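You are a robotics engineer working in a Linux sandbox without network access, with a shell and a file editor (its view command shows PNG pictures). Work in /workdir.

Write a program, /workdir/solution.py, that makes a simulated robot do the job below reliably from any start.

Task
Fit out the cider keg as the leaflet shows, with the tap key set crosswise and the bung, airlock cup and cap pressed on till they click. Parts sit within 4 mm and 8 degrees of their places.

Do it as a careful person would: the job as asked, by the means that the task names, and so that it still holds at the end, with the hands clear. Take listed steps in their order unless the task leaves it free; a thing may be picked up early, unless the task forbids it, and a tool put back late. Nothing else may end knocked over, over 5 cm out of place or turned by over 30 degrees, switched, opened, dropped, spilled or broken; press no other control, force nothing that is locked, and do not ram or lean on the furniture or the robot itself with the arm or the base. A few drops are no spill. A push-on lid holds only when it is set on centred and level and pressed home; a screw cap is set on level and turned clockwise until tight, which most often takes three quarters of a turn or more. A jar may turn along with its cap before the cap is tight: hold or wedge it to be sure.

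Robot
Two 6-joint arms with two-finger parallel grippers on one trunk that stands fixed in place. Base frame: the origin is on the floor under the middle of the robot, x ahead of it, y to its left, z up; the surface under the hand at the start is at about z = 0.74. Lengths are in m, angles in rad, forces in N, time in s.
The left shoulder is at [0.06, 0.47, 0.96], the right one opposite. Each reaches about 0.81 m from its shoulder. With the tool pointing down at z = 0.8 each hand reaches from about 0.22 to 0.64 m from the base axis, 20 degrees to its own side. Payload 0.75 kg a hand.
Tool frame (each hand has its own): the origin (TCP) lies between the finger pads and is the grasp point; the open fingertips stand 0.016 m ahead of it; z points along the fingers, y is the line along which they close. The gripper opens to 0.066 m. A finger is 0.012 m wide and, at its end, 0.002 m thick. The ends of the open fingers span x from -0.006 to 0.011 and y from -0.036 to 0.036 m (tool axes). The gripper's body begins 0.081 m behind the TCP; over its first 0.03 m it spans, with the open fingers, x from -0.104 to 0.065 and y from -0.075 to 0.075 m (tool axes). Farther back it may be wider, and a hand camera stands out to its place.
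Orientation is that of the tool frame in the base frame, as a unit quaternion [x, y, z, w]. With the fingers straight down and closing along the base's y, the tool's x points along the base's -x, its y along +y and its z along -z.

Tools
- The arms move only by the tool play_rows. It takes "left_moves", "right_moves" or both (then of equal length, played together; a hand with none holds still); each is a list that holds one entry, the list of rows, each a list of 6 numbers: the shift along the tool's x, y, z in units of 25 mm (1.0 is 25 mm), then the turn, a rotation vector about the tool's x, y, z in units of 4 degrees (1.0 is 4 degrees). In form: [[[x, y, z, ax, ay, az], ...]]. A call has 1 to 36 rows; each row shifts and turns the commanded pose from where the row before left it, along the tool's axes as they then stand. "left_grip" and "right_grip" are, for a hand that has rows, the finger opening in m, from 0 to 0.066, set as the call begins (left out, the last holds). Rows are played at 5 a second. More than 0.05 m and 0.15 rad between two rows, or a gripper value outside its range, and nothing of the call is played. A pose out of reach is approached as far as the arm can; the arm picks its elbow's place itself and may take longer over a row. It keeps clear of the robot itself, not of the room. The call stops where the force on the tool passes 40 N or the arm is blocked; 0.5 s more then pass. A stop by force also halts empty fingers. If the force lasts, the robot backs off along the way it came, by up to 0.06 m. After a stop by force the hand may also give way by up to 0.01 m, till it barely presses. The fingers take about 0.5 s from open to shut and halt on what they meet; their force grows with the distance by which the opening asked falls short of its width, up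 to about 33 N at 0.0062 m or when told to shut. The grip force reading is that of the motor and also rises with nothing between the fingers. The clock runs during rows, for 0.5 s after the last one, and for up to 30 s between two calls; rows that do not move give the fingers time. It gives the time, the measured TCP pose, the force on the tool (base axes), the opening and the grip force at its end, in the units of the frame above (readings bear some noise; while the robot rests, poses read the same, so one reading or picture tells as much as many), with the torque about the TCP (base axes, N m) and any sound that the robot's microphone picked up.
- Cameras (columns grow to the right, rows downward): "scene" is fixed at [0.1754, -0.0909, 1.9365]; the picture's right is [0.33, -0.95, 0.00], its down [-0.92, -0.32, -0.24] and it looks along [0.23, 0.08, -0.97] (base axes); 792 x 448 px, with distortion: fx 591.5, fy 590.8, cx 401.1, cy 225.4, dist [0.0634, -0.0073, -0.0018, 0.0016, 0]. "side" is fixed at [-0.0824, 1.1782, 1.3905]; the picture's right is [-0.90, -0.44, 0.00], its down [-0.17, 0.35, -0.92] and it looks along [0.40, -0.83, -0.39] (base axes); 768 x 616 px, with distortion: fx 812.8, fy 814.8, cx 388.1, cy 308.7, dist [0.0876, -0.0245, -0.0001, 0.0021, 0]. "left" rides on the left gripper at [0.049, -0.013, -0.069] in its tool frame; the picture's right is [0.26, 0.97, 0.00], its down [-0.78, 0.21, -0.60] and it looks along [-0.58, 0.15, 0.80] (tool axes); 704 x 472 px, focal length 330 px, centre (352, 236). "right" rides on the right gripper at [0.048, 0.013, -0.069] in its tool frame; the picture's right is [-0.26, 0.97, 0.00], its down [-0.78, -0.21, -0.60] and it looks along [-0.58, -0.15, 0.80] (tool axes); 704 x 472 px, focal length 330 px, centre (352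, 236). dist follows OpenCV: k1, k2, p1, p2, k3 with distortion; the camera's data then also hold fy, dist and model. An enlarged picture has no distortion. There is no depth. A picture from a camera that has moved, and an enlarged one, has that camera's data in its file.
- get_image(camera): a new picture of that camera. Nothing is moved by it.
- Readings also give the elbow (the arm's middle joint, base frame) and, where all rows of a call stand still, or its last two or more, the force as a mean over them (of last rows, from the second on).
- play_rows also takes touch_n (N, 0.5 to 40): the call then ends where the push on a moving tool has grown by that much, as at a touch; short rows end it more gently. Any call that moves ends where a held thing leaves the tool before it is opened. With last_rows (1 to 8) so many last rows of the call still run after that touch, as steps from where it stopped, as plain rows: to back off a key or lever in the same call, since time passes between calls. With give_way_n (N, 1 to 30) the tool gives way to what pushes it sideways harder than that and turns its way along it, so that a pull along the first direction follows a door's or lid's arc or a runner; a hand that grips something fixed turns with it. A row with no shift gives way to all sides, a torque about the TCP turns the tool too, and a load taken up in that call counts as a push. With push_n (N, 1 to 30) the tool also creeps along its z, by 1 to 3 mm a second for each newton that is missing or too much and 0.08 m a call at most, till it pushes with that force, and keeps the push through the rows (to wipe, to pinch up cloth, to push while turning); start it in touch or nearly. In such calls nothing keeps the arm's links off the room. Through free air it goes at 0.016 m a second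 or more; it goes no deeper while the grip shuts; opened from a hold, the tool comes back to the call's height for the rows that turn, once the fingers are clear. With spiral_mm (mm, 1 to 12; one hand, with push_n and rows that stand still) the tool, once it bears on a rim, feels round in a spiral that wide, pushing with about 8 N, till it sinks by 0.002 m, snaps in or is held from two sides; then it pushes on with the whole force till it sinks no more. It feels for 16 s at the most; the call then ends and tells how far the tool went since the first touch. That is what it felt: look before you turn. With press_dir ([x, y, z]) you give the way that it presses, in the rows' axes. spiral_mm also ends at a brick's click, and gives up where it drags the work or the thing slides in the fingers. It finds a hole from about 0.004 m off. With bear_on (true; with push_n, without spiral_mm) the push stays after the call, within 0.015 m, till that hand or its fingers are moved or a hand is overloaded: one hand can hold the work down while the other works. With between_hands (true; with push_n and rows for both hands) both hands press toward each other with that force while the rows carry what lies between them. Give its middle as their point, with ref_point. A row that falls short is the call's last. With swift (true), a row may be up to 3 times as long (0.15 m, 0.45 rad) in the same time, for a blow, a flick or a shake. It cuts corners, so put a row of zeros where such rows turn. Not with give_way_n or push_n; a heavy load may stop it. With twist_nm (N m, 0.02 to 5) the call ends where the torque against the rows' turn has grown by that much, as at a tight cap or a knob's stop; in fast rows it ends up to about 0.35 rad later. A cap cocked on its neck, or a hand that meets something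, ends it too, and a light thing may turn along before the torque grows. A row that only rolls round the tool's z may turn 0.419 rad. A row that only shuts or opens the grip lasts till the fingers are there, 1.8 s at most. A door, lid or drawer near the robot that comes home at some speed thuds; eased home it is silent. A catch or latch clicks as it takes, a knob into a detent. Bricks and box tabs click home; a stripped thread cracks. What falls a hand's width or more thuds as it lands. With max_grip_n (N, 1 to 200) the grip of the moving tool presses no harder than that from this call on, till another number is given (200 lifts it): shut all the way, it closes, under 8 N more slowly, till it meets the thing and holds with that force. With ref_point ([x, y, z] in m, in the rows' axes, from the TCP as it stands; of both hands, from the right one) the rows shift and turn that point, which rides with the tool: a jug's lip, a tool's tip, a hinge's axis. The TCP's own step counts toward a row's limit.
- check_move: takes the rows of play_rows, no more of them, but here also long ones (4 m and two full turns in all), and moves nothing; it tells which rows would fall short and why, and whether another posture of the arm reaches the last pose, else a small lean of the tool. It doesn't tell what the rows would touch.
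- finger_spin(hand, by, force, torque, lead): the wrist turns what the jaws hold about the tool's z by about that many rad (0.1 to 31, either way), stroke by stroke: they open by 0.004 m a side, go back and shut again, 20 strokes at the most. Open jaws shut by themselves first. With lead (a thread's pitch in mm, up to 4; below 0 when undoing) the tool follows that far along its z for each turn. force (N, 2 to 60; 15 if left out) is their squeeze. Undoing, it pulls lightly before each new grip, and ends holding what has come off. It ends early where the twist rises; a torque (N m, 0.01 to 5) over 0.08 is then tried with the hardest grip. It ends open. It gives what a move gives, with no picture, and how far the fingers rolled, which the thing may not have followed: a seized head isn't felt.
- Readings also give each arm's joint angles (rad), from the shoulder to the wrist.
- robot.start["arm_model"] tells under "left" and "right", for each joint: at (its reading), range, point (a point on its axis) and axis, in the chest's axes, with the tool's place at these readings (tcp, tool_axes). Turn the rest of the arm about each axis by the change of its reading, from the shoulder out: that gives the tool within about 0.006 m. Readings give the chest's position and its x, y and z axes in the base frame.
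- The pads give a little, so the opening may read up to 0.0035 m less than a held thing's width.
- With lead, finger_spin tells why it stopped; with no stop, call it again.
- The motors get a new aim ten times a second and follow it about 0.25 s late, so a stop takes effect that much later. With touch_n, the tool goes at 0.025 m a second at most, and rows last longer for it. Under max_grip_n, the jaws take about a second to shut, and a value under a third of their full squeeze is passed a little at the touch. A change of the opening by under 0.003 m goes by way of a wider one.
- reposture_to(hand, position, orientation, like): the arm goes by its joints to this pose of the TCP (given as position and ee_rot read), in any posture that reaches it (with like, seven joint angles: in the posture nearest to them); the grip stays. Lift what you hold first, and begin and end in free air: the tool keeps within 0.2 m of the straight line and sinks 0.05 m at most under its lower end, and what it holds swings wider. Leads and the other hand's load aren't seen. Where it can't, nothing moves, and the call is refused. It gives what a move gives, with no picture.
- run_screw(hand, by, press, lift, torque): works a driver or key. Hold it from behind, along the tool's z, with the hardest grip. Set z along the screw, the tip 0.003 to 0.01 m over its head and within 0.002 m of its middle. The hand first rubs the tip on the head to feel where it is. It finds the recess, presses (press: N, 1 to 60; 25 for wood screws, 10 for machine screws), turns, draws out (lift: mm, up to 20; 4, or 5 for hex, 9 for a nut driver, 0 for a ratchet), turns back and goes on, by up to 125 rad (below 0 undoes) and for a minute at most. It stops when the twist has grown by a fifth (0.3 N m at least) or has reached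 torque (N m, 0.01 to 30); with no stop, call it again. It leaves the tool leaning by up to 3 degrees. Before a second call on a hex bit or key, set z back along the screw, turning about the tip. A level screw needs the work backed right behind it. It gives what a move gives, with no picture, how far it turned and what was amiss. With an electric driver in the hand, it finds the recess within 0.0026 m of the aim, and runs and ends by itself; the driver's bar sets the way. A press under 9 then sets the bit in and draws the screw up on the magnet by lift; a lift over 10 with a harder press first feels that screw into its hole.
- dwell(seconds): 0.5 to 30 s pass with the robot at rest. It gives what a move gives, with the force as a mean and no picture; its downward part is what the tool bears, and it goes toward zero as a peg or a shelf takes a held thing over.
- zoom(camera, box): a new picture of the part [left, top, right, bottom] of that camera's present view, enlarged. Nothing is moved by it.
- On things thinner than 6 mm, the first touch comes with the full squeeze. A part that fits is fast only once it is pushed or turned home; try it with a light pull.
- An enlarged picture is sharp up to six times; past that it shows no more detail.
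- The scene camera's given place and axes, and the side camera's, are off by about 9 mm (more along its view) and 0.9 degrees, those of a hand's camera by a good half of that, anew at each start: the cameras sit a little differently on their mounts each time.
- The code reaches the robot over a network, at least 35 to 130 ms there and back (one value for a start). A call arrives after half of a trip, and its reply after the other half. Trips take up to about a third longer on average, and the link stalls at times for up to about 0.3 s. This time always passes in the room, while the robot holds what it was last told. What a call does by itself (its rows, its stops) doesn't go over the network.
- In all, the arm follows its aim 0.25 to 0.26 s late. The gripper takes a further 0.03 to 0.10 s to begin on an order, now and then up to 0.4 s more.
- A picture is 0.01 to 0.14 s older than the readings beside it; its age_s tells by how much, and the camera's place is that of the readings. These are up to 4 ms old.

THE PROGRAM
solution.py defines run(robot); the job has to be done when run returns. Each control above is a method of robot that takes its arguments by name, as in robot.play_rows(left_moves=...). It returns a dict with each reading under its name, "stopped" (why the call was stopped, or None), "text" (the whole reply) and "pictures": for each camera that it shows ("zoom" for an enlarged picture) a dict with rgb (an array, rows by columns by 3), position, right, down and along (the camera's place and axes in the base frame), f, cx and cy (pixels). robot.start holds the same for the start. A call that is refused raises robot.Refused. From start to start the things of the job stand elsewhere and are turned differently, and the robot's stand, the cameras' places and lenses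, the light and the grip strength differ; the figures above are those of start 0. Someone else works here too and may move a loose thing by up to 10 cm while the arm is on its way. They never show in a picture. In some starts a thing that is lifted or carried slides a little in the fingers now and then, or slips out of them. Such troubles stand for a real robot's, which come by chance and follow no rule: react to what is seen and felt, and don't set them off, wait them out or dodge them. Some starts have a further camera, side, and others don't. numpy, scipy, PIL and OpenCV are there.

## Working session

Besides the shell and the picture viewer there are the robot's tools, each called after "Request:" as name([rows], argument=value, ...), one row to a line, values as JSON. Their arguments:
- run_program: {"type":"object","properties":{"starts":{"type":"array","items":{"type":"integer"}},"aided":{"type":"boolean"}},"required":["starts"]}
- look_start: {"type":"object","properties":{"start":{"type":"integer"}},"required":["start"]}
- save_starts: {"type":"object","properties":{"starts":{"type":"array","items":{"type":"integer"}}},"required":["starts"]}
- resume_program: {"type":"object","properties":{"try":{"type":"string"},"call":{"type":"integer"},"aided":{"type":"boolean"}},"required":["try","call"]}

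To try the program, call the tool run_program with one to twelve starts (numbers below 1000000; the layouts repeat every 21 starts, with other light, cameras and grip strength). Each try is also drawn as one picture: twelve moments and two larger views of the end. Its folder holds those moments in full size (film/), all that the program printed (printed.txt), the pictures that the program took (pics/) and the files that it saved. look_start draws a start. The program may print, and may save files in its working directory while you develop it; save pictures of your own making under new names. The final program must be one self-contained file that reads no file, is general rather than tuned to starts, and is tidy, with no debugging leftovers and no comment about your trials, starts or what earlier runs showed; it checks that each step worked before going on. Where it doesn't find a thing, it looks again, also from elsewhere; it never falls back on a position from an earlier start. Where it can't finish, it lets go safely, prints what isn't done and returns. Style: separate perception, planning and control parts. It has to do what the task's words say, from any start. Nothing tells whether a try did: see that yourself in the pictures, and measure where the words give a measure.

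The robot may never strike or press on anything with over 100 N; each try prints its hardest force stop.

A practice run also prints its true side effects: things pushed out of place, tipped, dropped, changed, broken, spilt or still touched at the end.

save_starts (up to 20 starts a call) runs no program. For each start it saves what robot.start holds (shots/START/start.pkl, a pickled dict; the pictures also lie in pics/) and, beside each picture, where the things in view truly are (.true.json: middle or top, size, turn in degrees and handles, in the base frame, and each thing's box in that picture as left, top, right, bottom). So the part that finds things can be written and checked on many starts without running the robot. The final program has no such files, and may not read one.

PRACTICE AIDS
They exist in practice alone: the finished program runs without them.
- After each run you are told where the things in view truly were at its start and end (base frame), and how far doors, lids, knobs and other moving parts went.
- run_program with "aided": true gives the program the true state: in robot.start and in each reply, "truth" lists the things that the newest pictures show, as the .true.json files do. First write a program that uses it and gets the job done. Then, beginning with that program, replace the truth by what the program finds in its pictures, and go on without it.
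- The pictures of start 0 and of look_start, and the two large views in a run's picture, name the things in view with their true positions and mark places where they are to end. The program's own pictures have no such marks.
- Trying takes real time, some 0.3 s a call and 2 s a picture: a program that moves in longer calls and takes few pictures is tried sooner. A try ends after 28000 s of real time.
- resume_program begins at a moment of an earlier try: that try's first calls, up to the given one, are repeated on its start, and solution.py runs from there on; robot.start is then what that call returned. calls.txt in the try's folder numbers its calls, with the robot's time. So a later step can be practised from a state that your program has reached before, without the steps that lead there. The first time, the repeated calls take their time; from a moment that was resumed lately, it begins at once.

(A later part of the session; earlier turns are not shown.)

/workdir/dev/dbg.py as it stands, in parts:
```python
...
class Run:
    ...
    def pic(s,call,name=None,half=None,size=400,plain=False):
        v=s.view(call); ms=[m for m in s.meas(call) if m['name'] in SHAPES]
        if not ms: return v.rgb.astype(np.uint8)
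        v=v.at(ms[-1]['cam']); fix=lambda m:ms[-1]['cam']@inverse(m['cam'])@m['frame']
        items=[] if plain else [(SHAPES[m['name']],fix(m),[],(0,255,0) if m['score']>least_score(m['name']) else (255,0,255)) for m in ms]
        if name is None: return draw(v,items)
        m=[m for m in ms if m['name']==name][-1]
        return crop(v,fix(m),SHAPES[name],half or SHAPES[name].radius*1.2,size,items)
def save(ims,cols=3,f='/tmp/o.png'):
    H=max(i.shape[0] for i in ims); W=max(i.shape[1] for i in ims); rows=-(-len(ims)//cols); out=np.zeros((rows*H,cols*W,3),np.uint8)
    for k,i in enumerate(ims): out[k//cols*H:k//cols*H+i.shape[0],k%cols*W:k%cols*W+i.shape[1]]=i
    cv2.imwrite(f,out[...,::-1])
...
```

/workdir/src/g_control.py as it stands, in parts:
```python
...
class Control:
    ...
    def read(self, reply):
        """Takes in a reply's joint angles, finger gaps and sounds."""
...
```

```bash
cd /workdir && grep -n "" runs/052_start190/log.txt | sed -n 560,715p | cut -c1-140
```

```text
560:#459 t=681 PICK cup
561:#459 t=681 GRASP cup L x0 z58 w36 p40 o58 c1.6
562:   #460 grip l 58 -> 58.1 F0
563:   #461 move l 444mm short[4.0 -1.4 1.1][-0.3 -0.2 0.0] F[-6.3 -6.7 3.6]
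564:   #462 see l/cup 0.22 n175 d[-36.7 -10.0 -4.7][-0.1 0.2 1.0] sd[19.3 11.0 3.5]
565:   #463 see l/cup 0.23 n175 d[-36.3 -10.5 -6.8][0.2 0.7 0.4] sd[19.4 11.8 4.2]
566:Setback: the cup is not where it was
567:#463 SETBACK the cup is not where it was
568:#463 t=688 GET_CLEAR
569:   #464 grip l 66 -> 66.0 F0
570:   #465 grip r 66 -> 66.0 F0
571:#465 t=690 SURVEY
572:   #466 move l 441mm short[-2.0 0.0 -1.8][0.1 0.1 -0.1] F[5.2 6.1 3.2]
573:   #468 see s/keg 0.91 n187 d[0.1 -0.0 0.1][0.0 0.0 0.0] sd[0.5 0.5 0.5]
574:   #469 see s/leaflet 0.92 n68 d[-0.0 -0.0 0.1][-0.0 -0.2 -0.0] sd[0.5 0.4 0.5]
575:   #470 see s/tall block 0.86 n132 d[0.1 -0.1 -0.2][0.0 0.0 0.0] sd[0.4 0.4 0.5]
576:   #471 see s/low block 0.85 n140 d[0.0 -0.0 -0.2][-0.0 0.0 0.0] sd[0.4 0.4 0.5]
577:   #472 see s/key 0.80 n56 d[-0.1 -0.1 -0.1][-0.0 -0.0 -0.0] sd[0.5 0.5 0.7]
578:   #473 see s/cap 0.91 n150 d[0.0 0.0 -0.0][0.0 -0.0 -0.0] sd[0.5 0.4 0.9]
579:   #474 see s/bell 0.81 n123 d[-0.1 0.0 0.0][-0.0 0.0 -0.0] sd[0.7 0.5 1.4]
580:   #475 see s/thermometer 0.85 n97 d[0.1 0.0 -0.0][-0.0 0.0 -0.0] sd[0.5 0.5 0.6]
581:   #476 search scene cup False
582:#476 t=695 SEARCH_BY_HAND
583:   #477 move l 532mm short[0.7 -2.0 -0.6][-0.1 0.2 -0.0] F[-6.4 8.9 -4.9]
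584:   #479 search left cup False
585:   #480 move l 531mm short[-1.9 2.6 0.8][0.1 0.0 -0.0] F[8.3 5.0 4.2]
586:   #481 move r 294mm short[0.7 1.7 -2.0][0.0 -0.2 0.6] F[3.2 3.0 5.2]
587:   #487 search right cup False
588:   #488 move r 296mm short[-1.8 -4.0 1.0][-0.3 -0.1 -0.7] F[-4.3 4.6 -6.1]
589:   #489 move l 470mm short[1.1 -2.1 1.5][0.2 -0.4 -0.1] F[-10.2 7.3 -3.5]
590:   #491 search left cup [628.8 26.4 779.3] tilt 0
591:   #492 move l 473mm short[-1.8 0.5 0.2][0.1 0.2 0.0] F[7.2 4.1 3.3]
592:#492 t=731 FIT cup
593:#492 t=731 PICK cup
594:#492 t=731 GRASP cup R x0 z58 w36 p55 o58 c8.3
595:   #493 grip r 58 -> 57.9 F0
596:   #494 move r 774mm short[-3.0 1.3 0.6][-0.3 0.0 0.3] F[-6.0 -7.9 5.9]
597:   #495 see r/cup 0.36 n152 d[-0.1 4.7 4.9][0.9 -0.8 1.5] sd[7.0 7.3 4.0]
598:   #496 move r 14mm short[-1.5 3.5 1.8][0.6 -0.2 0.4] F[-9.9 -12.5 5.5]
599:   #497 move r 4mm short[1.2 -1.8 2.3][-0.3 0.0 -0.4] F[4.4 6.7 -2.0]
600:   #498 move r 3mm short[-2.1 2.2 -2.7][-0.1 0.3 0.4] F[9.9 14.2 -8.2]
601:   #499 move r 4mm short[1.9 0.2 2.7][0.5 -0.3 -0.4] F[-6.5 -8.1 4.3]
602:   #500 move r 3mm short[-0.7 2.5 3.0][0.1 -0.2 0.2] F[-8.4 -11.9 5.9]
603:   #501 move r 4mm short[1.1 0.3 2.4][0.3 -0.4 0.0] F[-5.4 -6.5 2.3]
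604:   #502 grip r 0 -> 34.5 F33
605:   #503 move r 45mm short[0.3 -0.3 1.5][-0.1 -0.3 0.0] F[11.7 14.5 -6.9]
606:   #504 see r/cup 0.28 n137 d[0.5 0.0 -0.4][0.2 -0.4 -0.1] sd[2.5 2.0 1.1]
607:   #504 see r/cup 0.26 n137 d[3.2 1.5 0.5][2.1 -4.4 -0.1] sd[5.7 3.8 3.2]
608:   #504 see r/cup 0.27 n137 d[3.2 1.5 0.5][2.0 -4.5 -0.1] sd[11.6 7.5 6.9]
609:#504 t=754 INSERT cup o58 c0.2
610:   #505 move r 336mm short[-0.5 -0.2 3.3][0.4 0.5 -0.3] F[10.5 13.1 3.4]
611:   #506 see r/keg 0.00 n0 d[0.0 0.0 0.0][0.0 0.0 0.0] sd[6.1 3.9 1.9]
612:   #506 see r/bung 0.00 n0 d[0.0 0.0 0.0][0.0 0.0 0.0] sd[4.7 2.9 2.0]
613:   #506 see r/cup 0.46 n147 d[1.3 3.3 0.4][4.5 -1.6 0.0] sd[1.8 4.6 2.3]
614:   #507 see s/keg 0.85 n123 d[-0.0 -0.0 0.2][0.0 -0.0 0.1] sd[0.7 0.7 0.5]
615:   #507 see s/bung 0.00 n0 d[0.0 0.0 0.0][0.0 0.0 0.0] sd[0.6 0.6 0.6]
616:   #507 see s/cup 0.59 n22 d[0.7 -3.4 -2.2][-0.6 0.4 -0.7] sd[3.7 2.1 2.0]
617:      cup in seat: [-0.8 -2.6 127.5] tilt [-3.1 2.3] sd [1.2 0.9 1.7]
618:   #508 move r 50mm short[0.7 0.9 -1.8][-0.4 -0.0 -0.2] F[1.9 2.0 3.6]
619:   #509 see r/keg 0.00 n0 d[0.0 0.0 0.0][0.0 0.0 0.0] sd[2.8 1.9 1.7]
620:   #509 see r/bung 0.00 n0 d[0.0 0.0 0.0][0.0 0.0 0.0] sd[1.7 1.2 1.8]
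621:   #509 see r/cup 0.41 n144 d[0.2 0.1 -0.0][-0.0 -0.2 -0.0] sd[0.8 3.7 2.0]
622:   #510 see s/keg 0.87 n123 d[-0.1 0.1 0.2][0.0 -0.0 0.1] sd[0.6 0.6 0.5]
623:   #510 see s/bung 0.00 n0 d[0.0 0.0 0.0][0.0 0.0 0.0] sd[0.6 0.6 0.6]
624:   #510 see s/cup 0.57 n25 d[-0.4 -4.3 -0.6][-4.1 0.3 0.1] sd[1.3 3.8 2.7]
625:      cup in seat: [-4.5 2.7 78.6] tilt [3.7 -0.7] sd [1.3 2.1 2.2]
626:   #511 move r 37mm short[0.6 -0.1 -2.8][-0.3 0.3 -0.0] F[7.4 7.3 0.7]
627:   #512 see r/keg 0.65 n19 d[1.7 0.0 0.4][0.0 -0.3 0.1] sd[2.5 1.6 1.8]
628:   #512 see r/bung 0.00 n0 d[0.0 0.0 0.0][0.0 0.0 0.0] sd[0.8 0.9 0.9]
629:   #512 see r/cup 0.45 n148 d[0.6 4.3 0.6][4.0 -0.6 -0.1] sd[1.1 4.2 2.5]
630:   #513 see s/keg 0.86 n117 d[-0.0 -0.0 0.2][0.0 -0.0 0.1] sd[0.5 0.5 0.5]
631:   #513 see s/bung 0.00 n0 d[0.0 0.0 0.0][0.0 0.0 0.0] sd[0.6 0.6 0.6]
632:   #513 see s/cup 0.50 n37 d[-0.1 0.5 0.1][-0.3 0.0 -0.0] sd[0.7 0.9 0.9]
633:      cup in seat: [4.4 -0.5 45.9] tilt [-3.9 1.2] sd [0.6 0.7 0.8]
634:   #514 move r 8mm short[0.4 0.8 0.2][-0.0 0.1 0.4] F[-7.1 -9.6 -1.2]
635:#514 t=766 WATCH left cup
636:   #515 move l 455mm short[1.5 -0.9 2.2][-0.4 -0.1 0.0] F[-8.7 6.0 -6.8]
637:      watch True dist 283 el 51 az 109
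638:   #516 see r/keg 0.67 n37 d[0.3 0.5 0.1][-0.0 0.2 0.1] sd[1.1 1.2 0.8]
639:   #516 see r/bung 0.57 n21 d[0.2 0.3 1.0][-0.0 0.0 -0.1] sd[0.7 0.8 0.8]
640:   #516 see r/cup 0.41 n146 d[0.0 -0.1 -0.2][-0.0 -0.0 -0.0] sd[0.8 3.7 2.0]
641:   #517 see l/keg 0.85 n136 d[4.5 2.2 0.4][0.2 -0.4 -0.3] sd[3.0 2.3 1.3]
642:   #517 see l/bung 0.86 n105 d[0.5 -0.4 0.2][0.1 0.1 -0.0] sd[0.7 0.7 0.8]
643:   #517 see l/cup 0.43 n123 d[-0.4 0.5 -0.6][-0.1 0.1 -0.0] sd[0.7 0.9 0.8]
644:      cup in seat: [0.3 1.4 36.4] tilt [0.1 0.3] sd [0.4 0.5 0.4]
645:#517 t=771 ENTER right cup
646:   #518 move r 11mm short[0.0 -0.7 -1.1][0.2 0.2 0.0] F[0.2 0.3 4.2]
647:   #519 move r 13mm short[-1.5 -1.5 -5.8][-0.7 -0.2 0.3] F[6.7 6.0 9.7]
648:   #520 see r/keg 0.83 n52 d[-0.1 -0.0 -0.1][0.1 0.1 -0.0] sd[0.7 0.7 0.6]
649:   #520 see r/bung 0.69 n51 d[1.0 0.7 -0.7][-0.0 0.1 -0.0] sd[0.5 0.6 0.6]
650:   #520 see r/cup 0.38 n144 d[-1.0 -0.1 0.7][1.0 0.8 0.1] sd[0.8 3.7 2.0]
651:   #521 see l/keg 0.83 n137 d[-0.1 0.3 0.4][-0.0 0.0 0.1] sd[0.7 0.7 0.6]
652:   #521 see l/bung 0.72 n105 d[0.0 -0.4 0.2][0.1 0.0 -0.0] sd[0.5 0.6 0.6]
653:   #521 see l/cup 0.70 n109 d[-2.0 -6.3 0.0][-4.8 1.4 0.0] sd[0.9 3.7 2.1]
654:   #522 see s/keg 0.87 n117 d[-0.2 0.0 0.1][0.0 -0.1 0.1] sd[0.5 0.5 0.5]
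655:   #522 see s/bung 0.00 n0 d[0.0 0.0 0.0][0.0 0.0 0.0] sd[0.5 0.5 0.6]
656:   #522 see s/cup 0.75 n28 d[-0.2 0.8 0.6][-0.3 -0.0 0.5] sd[0.6 0.9 1.0]
657:      cup in seat: [-3.7 2.1 21.1] tilt [4.3 -2.0] sd [0.4 0.6 0.7]
658:   #523 move r 15mm short[0.7 -0.2 0.8][0.1 0.0 -0.3] F[10.7 13.0 0.1]
659:   #524 see r/keg 0.81 n26 d[0.0 0.1 -0.1][0.1 0.2 -0.0] sd[0.7 0.6 0.5]
660:   #524 see r/bung 0.47 n13 d[0.2 0.2 0.3][0.0 -0.0 0.0] sd[0.5 0.5 0.5]
661:   #524 see r/cup 0.41 n144 d[0.7 4.3 1.0][5.2 -0.9 -0.3] sd[0.9 3.7 2.1]
662:   #525 see l/keg 0.84 n134 d[-0.1 0.1 0.2][-0.0 0.0 0.1] sd[0.6 0.6 0.5]
663:   #525 see l/bung 0.86 n105 d[-0.1 -0.4 0.1][0.1 0.0 0.0] sd[0.5 0.5 0.5]
664:   #525 see l/cup 0.69 n118 d[-0.6 -0.9 -0.2][-0.3 0.2 0.2] sd[1.0 3.7 2.1]
665:   #526 see s/keg 0.87 n111 d[-0.2 -0.0 0.1][0.0 -0.1 0.0] sd[0.5 0.5 0.5]
666:   #526 see s/bung 0.00 n0 d[0.0 0.0 0.0][0.0 0.0 0.0] sd[0.5 0.5 0.5]
667:   #526 see s/cup 0.64 n28 d[-0.0 0.4 0.3][-0.0 0.1 0.0] sd[0.6 0.9 1.0]
668:      cup in seat: [-0.6 1.2 36.0] tilt [0.4 -0.2] sd [0.4 0.5 0.6]
669:   #527 move r 10mm short[-0.6 0.1 -0.7][-0.1 -0.1 -0.0] F[1.8 1.4 4.3]
670:   #528 move r 13mm short[-0.2 -1.1 -5.3][-0.6 0.1 0.1] F[2.9 0.3 8.1]
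671:   #529 see r/keg 0.91 n34 d[0.1 -0.2 -0.2][0.0 0.1 -0.1] sd[0.7 0.6 0.5]
672:   #529 see r/bung 0.74 n41 d[0.7 0.4 -0.4][0.1 -0.0 0.0] sd[0.5 0.5 0.5]
673:   #529 see r/cup 0.44 n145 d[0.8 5.5 1.1][6.4 -0.8 -0.2] sd[0.9 3.7 2.1]
674:   #530 see l/keg 0.84 n129 d[0.2 0.4 0.1][-0.0 0.0 0.0] sd[0.5 0.6 0.5]
675:   #530 see l/bung 0.70 n105 d[0.2 -0.1 0.0][0.0 0.0 0.0] sd[0.5 0.5 0.5]
676:   #530 see l/cup 0.43 n115 d[-0.5 -0.4 0.2][-0.1 0.4 0.2] sd[0.5 0.7 0.6]
677:      cup in seat: [7.0 -0.6 21.3] tilt [-6.6 1.4] sd [0.3 0.4 0.4]
678:   #531 move r 16mm short[0.9 0.0 1.5][-0.1 -0.1 -0.1] F[-10.3 -11.2 -2.9]
679:   #532 see r/keg 0.69 n32 d[-0.0 0.0 -0.1][-0.0 0.1 0.0] sd[0.6 0.7 0.5]
680:   #532 see r/bung 0.53 n21 d[-0.3 0.4 0.2][0.0 -0.1 -0.0] sd[0.5 0.5 0.5]
681:   #532 see r/cup 0.38 n140 d[-0.3 -4.3 -1.3][-5.4 0.3 -0.0] sd[0.8 3.7 2.0]
682:   #533 see l/keg 0.84 n135 d[0.1 0.2 0.1][-0.0 0.0 0.0] sd[0.5 0.5 0.5]
683:   #533 see l/bung 0.85 n105 d[0.1 -0.2 0.1][0.0 0.0 0.0] sd[0.4 0.5 0.5]
684:   #533 see l/cup 0.72 n121 d[-0.1 -5.4 -1.1][-6.2 0.3 -0.1] sd[0.9 3.7 2.1]
685:   #534 see s/keg 0.86 n115 d[-0.2 -0.0 0.1][0.0 -0.1 0.0] sd[0.5 0.5 0.5]
686:   #534 see s/bung 0.00 n0 d[0.0 0.0 0.0][0.0 0.0 0.0] sd[0.5 0.5 0.5]
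687:   #534 see s/cup 0.63 n21 d[0.0 0.4 0.4][-0.1 0.1 0.0] sd[0.6 0.9 1.0]
688:      cup in seat: [-5.2 2.0 35.3] tilt [6.1 -1.0] sd [0.4 0.6 0.6]
689:   #535 move r 10mm short[1.7 -1.0 1.0][-0.1 -0.3 -0.2] F[10.6 11.8 -0.9]
690:   #536 move r 2mm short[0.6 0.4 1.2][0.4 -0.2 0.1] F[-1.5 -0.5 -5.3]
691:   #537 move r 11mm short[-0.4 0.2 -1.4][-0.3 0.3 -0.1] F[1.7 0.9 3.9]
692:   #538 see r/keg 0.87 n46 d[-0.0 -0.2 -0.3][0.0 0.1 -0.1] sd[0.6 0.6 0.5]
693:   #538 see r/bung 0.79 n51 d[0.3 0.1 -0.4][0.1 0.0 0.0] sd[0.5 0.5 0.5]
694:   #538 see r/cup 0.42 n137 d[0.3 4.9 1.4][6.4 -0.5 -0.2] sd[0.9 3.7 2.1]
695:   #539 see l/keg 0.85 n128 d[0.1 0.3 0.1][-0.0 0.0 0.0] sd[0.5 0.5 0.5]
696:   #539 see l/bung 0.68 n105 d[0.1 -0.2 0.1][0.0 0.0 0.0] sd[0.4 0.5 0.5]
697:   #539 see l/cup 0.42 n114 d[-0.5 -0.0 -0.1][-0.0 0.0 -0.2] sd[0.5 0.7 0.6]
698:      cup in seat: [4.3 -0.9 17.2] tilt [-6.3 1.7] sd [0.3 0.4 0.3]
699:   #540 move r 9mm short[0.3 -2.8 -6.9][-1.1 0.8 -0.3] F[-6.6 -4.4 1.0]
700:   #541 see r/keg 0.83 n56 d[-0.2 -0.1 0.0][-0.0 0.1 -0.1] sd[0.6 0.6 0.5]
701:   #541 see r/bung 0.76 n61 d[0.2 0.3 -0.2][0.0 0.1 0.0] sd[0.5 0.5 0.5]
702:   #541 see r/cup 0.39 n131 d[-0.0 -0.3 0.1][0.3 0.0 -0.0] sd[0.8 3.7 2.0]
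703:   #542 see l/keg 0.87 n126 d[-0.0 0.2 0.1][-0.0 0.0 -0.0] sd[0.5 0.5 0.5]
704:   #542 see l/bung 0.66 n105 d[0.0 -0.3 0.2][0.0 0.0 0.0] sd[0.4 0.5 0.5]
705:   #542 see l/cup 0.75 n112 d[-0.4 -4.8 -1.5][-5.8 0.5 -0.2] sd[0.9 3.7 2.1]
706:   #543 see s/keg 0.86 n107 d[-0.2 -0.0 0.1][0.0 -0.1 0.0] sd[0.5 0.5 0.5]
707:   #543 see s/bung 0.00 n0 d[0.0 0.0 0.0][0.0 0.0 0.0] sd[0.5 0.5 0.5]
708:   #543 see s/cup 0.67 n21 d[-0.1 0.5 0.4][-0.1 0.0 0.1] sd[0.6 0.9 1.0]
709:      cup in seat: [-0.9 0.4 13.9] tilt [4.9 -0.2] sd [0.4 0.6 0.6]
710:   #544 grip r 58 -> 57.6 F0
711:   #545 move r 55mm short[0.1 -0.7 -1.4][-0.3 0.1 -0.3] F[9.7 11.1 0.4]
712:   #546 see r/keg 0.82 n29 d[-0.0 0.1 -0.0][-0.0 0.1 0.0] sd[0.5 0.6 0.5]
713:   #546 see r/bung 0.34 n58 d[0.0 0.2 0.3][0.0 0.0 -0.0] sd[0.5 0.5 0.5]
714:   #546 see r/cup 0.52 n160 d[0.1 0.4 1.2][0.2 0.5 -0.0] sd[0.6 0.6 3.0]
715:   #547 see l/keg 0.83 n133 d[0.1 0.2 0.0][-0.0 0.0 0.0] sd[0.5 0.5 0.5]
```

```bash
cd /workdir && cat > /tmp/v.py <<'E'
exec(open('/workdir/dev/dbg.py').read())
R=Run('052_start190')
ims=[]
for c,n in ((629,'cap'),(639,'cap'),(641,'cap'),(656,'cap'),(664,'cap'),(669,'cap')):
    ims.append(R.pic(c,n,half=0.06,size=400))
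save(ims,3)
E
python /tmp/v.py && sed -n 1,180p src/b_shapes.py | grep -n -A40 "^SHAPES"
```

```text
28:SHAPES = {
29-    "keg": Shape(
30-        Lathe([(0, -94), (57, -94), (57, -100), *((barrel_radius(x), x) for x in range(-100, 101, 20)),
31-               (57, 100), (57, 94), (0, 94)],
32-              [(barrel_radius(x) + 0.6, end * x) for x in (27.8, 40, 83.6, 97.8) for end in (1, -1)],
33-              lengthwise(95.8)),
34-        Lathe([(0, 160), (21.9, 160), (21.9, 179.1), (13.2, 179.1), (13.2, 165), (0, 165)],
35-              [(21.9, 179.1), (13.2, 179.1)]),
36-        socket(8.8, 3.35, 160, 183, -51.8),
37-        socket(12, 7.3, 50.2, 77, 141.7),
38-        Lathe([(0, 29), (5.5, 29), (7, 51), (0, 51)], frame=pose([141.7 * MM, 0, 0])),
39-        Lathe([(0, 94), (8.2, 94), (8.2, 132), (0, 132)], frame=lengthwise(62.9)),
40-        *(Hull([(end * x, side * y, z) for x in (55.5, 72) for y, z in ((76.4, 0), (76.4, 15), (50, 50))
41-                for side in (1, -1)]) for end in (1, -1))),
42-    "tall block": Shape(box((-65, 65), (-40, 40), (0, 72), drawn=True)),
43-    "low block": Shape(box((-35, 35), (-35, 35), (0, 28), drawn=True), hole_rim(5.3, 28)),
44-    "key": Shape(
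45-        Lathe([(0, 0), (4.3, 0), (7, 4.7), (7, 25.2), (10.4, 25.2), (10.4, 29.2), (4.3, 34), (0, 34)],
46-              [(4.3, 0), (10.4, 25.2), (10.4, 29.2)]),
47-        box((-22, 22), (-6, 6), (34, 46), drawn=True, rounding=2.2)),
48-    "thermometer": Shape(Lathe([(0, 0), (1.2, 0), (3, 6), (3, 60), (20, 64), (20, 75), (19, 76), (0, 76)],
49-                               [(1.2, 0), (20, 64), (20, 75), (19, 76)])),
50-    "bung": Shape(Lathe([(5.2, 0), (11.2, 0), (13, 5), (13, 17), (18, 17), (18, 29.2), (17.2, 30), (6.7, 30),
51-                         (5.2, 28.5)], [(11.2, 0), (18, 17), (18, 29.2), (5.2, 28.5)])),
52-    "cup": Shape(Lathe([(0, 0), (3.4, 0), (4.9, 3), (4.9, 23), (18, 26), (18, 72), (15.5, 72), (15.5, 29), (4.9, 29),
53-                        (4.9, 75), (3.1, 79), (0, 79)], [(3.4, 0), (18, 26), (18, 72), (15.5, 72), (3.1, 79)]),
54-                 clear=True),
55-    "bell": Shape(Lathe([(0, 0), (11, 0), (11, 43), (9, 45), (0, 45)], [(11, 0), (9, 0), (11.2, 43), (9, 45)])),
56-    "cap": Shape(Lathe([(0, 0), (21, 0), (21, 25), (19, 27), (0, 27)], [(21, 0), (18.3, 0), (21, 25), (19, 27)])),
57-    "leaflet": Shape(Hull([(x, y, z) for y, z in ((0, 0), (151, 265), (193, 0)) for x in (-210, 210)],
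58-                          [(0, 1), (0, 2), (1, 3), (2, 3)])),
59-}
60-STAND = Shape(box((-300, 170), (-650, 650), (700, 820)),
61-              *(box((-25, 145), (y - 85, y + 85), (740, 930), rounding=60) for y in (470, -470)))
62-
63-# In the tool frame: the middle of the pads' grip, and the end of the shut fingers.
64-PAD = np.array([3.4, 0, 8]) * MM
65-FINGERTIP = np.array([7, 0, 16.3]) * MM
66-WIDEST = 66 * MM
67-
68-
```

View /tmp/o.png

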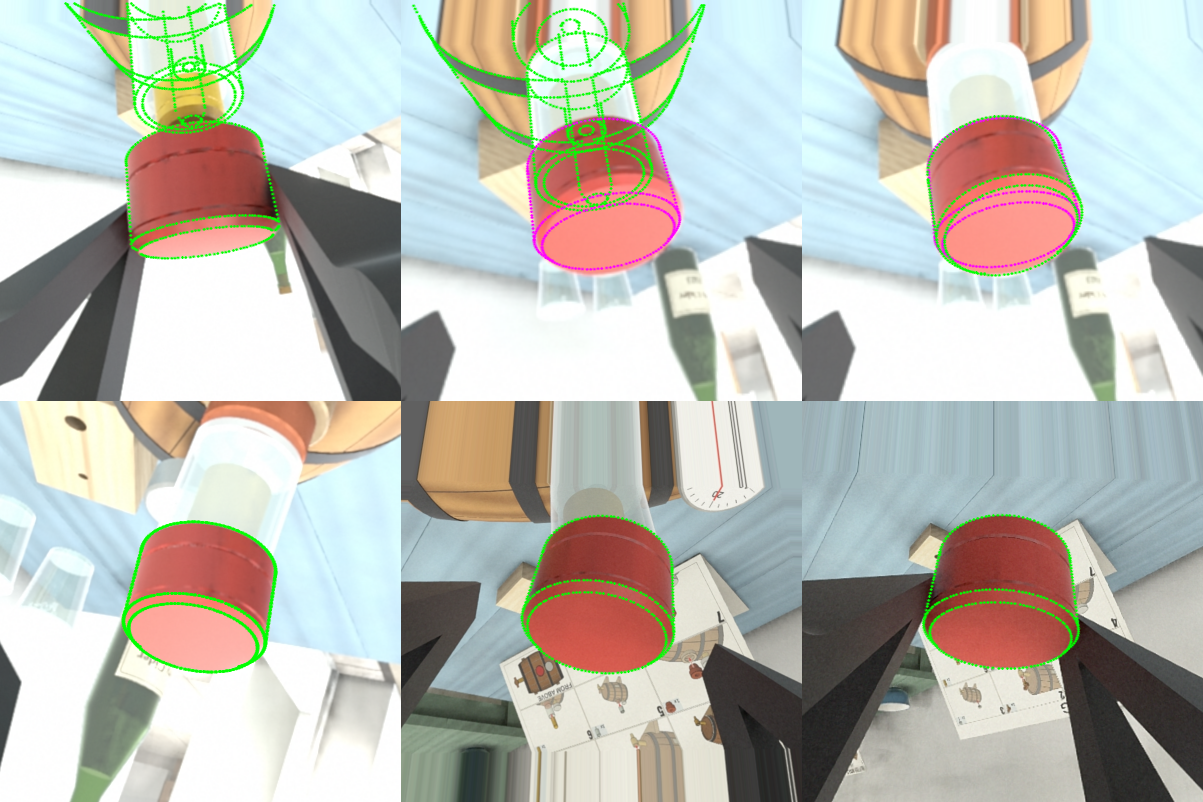

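```bash
cd /workdir && grep -H "SETBACK" runs/04[0-9]_*/log.txt runs/05*_*/log.txt | sed 's/.*SETBACK //' | cut -c1-70 | sort | uniq -c | sort -rn | head -30; grep -H "sit right" runs/*/log.txt | grep SETBACK | cut -c1-120; echo; for d in runs/05*_*; do echo -n "$d "; grep -A30 "ENTER .* cap" $d/log.txt | grep "cap in seat" | head -1; done
```

```text
     31 the key is not where it was
     25 the thermometer can't be taken
     16 the cup is not where it was
     13 the key is not to be seen
     11 the key can't be taken
     11 DROPPED key
     10 the fingers missed the key
     10 DROPPED cup
      9 the thermometer is not where it was
      9 the key is not fitted; the thermometer is not fitted; the bung is not 
      9 the fingers missed the bung
      9 DROPPED cap
      8 DROPPED bung
      7 the bung is not where it was
      7 DROPPED bell
      6 the cap is not where it was
      6 DROPPED thermometer
      5 there is no free way for the left arm
      5 the cup is stuck
      4 the thermometer is not to be seen
      4 the thermometer is not fitted; the bung is not fitted; the cup is not 
      4 the left hand is held up
      4 the keg is not where it was
      4 the cup is not to be seen
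      3 the right hand is held up
      2 there is no room to put the key down
      2 the left arm was stopped: stopped in row 7 (left hand): the held thing
      2 the cup doesn't go in
      2 the cup can't be taken
      2 the bell doesn't go in
runs/017_start0/log.txt:#172 SETBACK the cup doesn't sit right
runs/017_start0/log.txt:#202 SETBACK the cup doesn't sit right
runs/017_start0/log.txt:#235 SETBACK the cup doesn't sit right
runs/017_start0/log.txt:#265 SETBACK the cup doesn't sit right
runs/017_start0/log.txt:#296 SETBACK the cup doesn't sit right
runs/017_start0/log.txt:#327 SETBACK the cup doesn't sit right
runs/017_start2/log.txt:#175 SETBACK the cup doesn't sit right
runs/017_start2/log.txt:#206 SETBACK the cup doesn't sit right
runs/017_start2/log.txt:#238 SETBACK the cup doesn't sit right
runs/017_start2/log.txt:#271 SETBACK the cup doesn't sit right
runs/017_start2/log.txt:#304 SETBACK the cup doesn't sit right
runs/017_start2/log.txt:#334 SETBACK the cup doesn't sit right
runs/017_start3/log.txt:#179 SETBACK the cup doesn't sit right
runs/017_start3/log.txt:#209 SETBACK the cup doesn't sit right
runs/017_start3/log.txt:#242 SETBACK the cup doesn't sit right
runs/017_start3/log.txt:#273 SETBACK the cup doesn't sit right
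runs/017_start3/log.txt:#304 SETBACK the cup doesn't sit right
runs/017_start3/log.txt:#336 SETBACK the cup doesn't sit right
runs/017_start7/log.txt:#174 SETBACK the cup doesn't sit right
runs/017_start7/log.txt:#206 SETBACK the cup doesn't sit right
runs/017_start7/log.txt:#238 SETBACK the cup doesn't sit right
runs/017_start7/log.txt:#270 SETBACK the cup doesn't sit right
runs/017_start7/log.txt:#303 SETBACK the cup doesn't sit right
runs/017_start7/log.txt:#334 SETBACK the cup doesn't sit right
runs/029_start5/log.txt:#238 SETBACK the bell doesn't sit right
runs/039_start43/log.txt:#567 SETBACK the cap doesn't sit right
runs/052_start190/log.txt:#641 SETBACK the cap doesn't sit right

runs/050_start100       cap in seat: [0.2 0.2 1.3] tilt [0.1 -0.2] sd [0.3 0.4 0.4]
runs/050_start101       cap in seat: [-0.1 0.5 1.3] tilt [0.2 -0.1] sd [0.4 0.4 0.4]
runs/050_start102       cap in seat: [-0.1 0.4 1.0] tilt [0.1 -0.3] sd [0.3 0.3 0.4]
runs/050_start103       cap in seat: [0.2 -0.2 1.4] tilt [-0.1 -0.3] sd [0.3 0.4 0.4]
runs/050_start104       cap in seat: [-0.0 0.0 1.2] tilt [-0.1 -0.3] sd [0.3 0.3 0.4]
runs/050_start105       cap in seat: [-0.2 0.4 0.4] tilt [0.1 -0.1] sd [0.3 0.4 0.5]
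runs/050_start106       cap in seat: [0.4 -0.3 1.4] tilt [-0.1 0.1] sd [0.3 0.3 0.4]
runs/050_start107       cap in seat: [0.2 -0.1 1.3] tilt [0.1 -0.2] sd [0.3 0.4 0.4]
runs/050_start108       cap in seat: [0.1 0.2 1.1] tilt [-0.1 -0.3] sd [0.3 0.3 0.4]
runs/050_start109       cap in seat: [-0.1 -0.2 1.0] tilt [-0.2 0.1] sd [0.3 0.3 0.4]
runs/050_start110       cap in seat: [0.2 0.2 1.2] tilt [-0.3 -0.2] sd [0.3 0.3 0.4]
runs/050_start111       cap in seat: [0.1 -0.0 1.4] tilt [-0.1 0.1] sd [0.3 0.3 0.4]
runs/051_start112       cap in seat: [0.2 0.1 1.3] tilt [-0.2 -0.1] sd [0.3 0.3 0.4]
runs/051_start113       cap in seat: [0.1 -0.3 1.4] tilt [-0.0 0.1] sd [0.3 0.4 0.4]
runs/051_start114       cap in seat: [0.2 -0.0 1.8] tilt [0.2 -0.7] sd [0.3 0.4 0.4]
runs/051_start115       cap in seat: [0.2 -0.0 1.3] tilt [-0.2 0.2] sd [0.3 0.3 0.4]
runs/051_start116       cap in seat: [0.1 0.2 1.0] tilt [0.1 -0.2] sd [0.3 0.3 0.4]
runs/051_start117       cap in seat: [-0.0 0.2 1.3] tilt [0.1 0.1] sd [0.4 0.3 0.4]
runs/051_start118       cap in seat: [0.1 -0.3 1.3] tilt [-0.2 0.1] sd [0.4 0.4 0.5]
runs/051_start119       cap in seat: [0.1 0.3 1.8] tilt [-0.1 -0.0] sd [0.3 0.3 0.4]
runs/051_start120 runs/051_start123       cap in seat: [0.1 0.3 1.2] tilt [0.3 -0.2] sd [0.3 0.4 0.4]
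runs/051_start127 runs/051_start140       cap in seat: [0.2 0.5 1.5] tilt [-0.2 0.2] sd [0.3 0.4 0.5]
runs/052_start121       cap in seat: [0.1 0.2 1.3] tilt [0.0 -0.2] sd [0.3 0.3 0.4]
runs/052_start122       cap in seat: [-0.2 0.5 1.3] tilt [0.1 -0.0] sd [0.4 0.4 0.4]
runs/052_start124       cap in seat: [-0.0 0.1 1.0] tilt [-0.2 -0.3] sd [0.3 0.4 0.4]
runs/052_start125       cap in seat: [-0.1 0.4 1.5] tilt [0.3 -0.2] sd [0.3 0.4 0.4]
runs/052_start126       cap in seat: [-0.1 0.3 1.1] tilt [0.1 0.0] sd [0.4 0.4 0.4]
runs/052_start138       cap in seat: [0.1 0.1 1.4] tilt [0.1 -0.1] sd [0.3 0.4 0.4]
runs/052_start141       cap in seat: [0.1 -0.3 1.3] tilt [0.1 -0.0] sd [0.3 0.4 0.4]
runs/052_start144       cap in seat: [0.1 0.3 1.0] tilt [0.1 -0.2] sd [0.3 0.3 0.4]
runs/052_start148       cap in seat: [0.0 -0.0 1.3] tilt [0.1 -0.1] sd [0.3 0.4 0.4]
runs/052_start165       cap in seat: [-0.1 0.0 1.2] tilt [0.1 -0.2] sd [0.3 0.3 0.4]
runs/052_start169       cap in seat: [0.2 -0.3 1.2] tilt [-0.0 -0.2] sd [0.3 0.3 0.4]
runs/052_start190       cap in seat: [1.9 -0.0 3.1] tilt [-10.6 6.7] sd [0.6 0.6 0.6]
```

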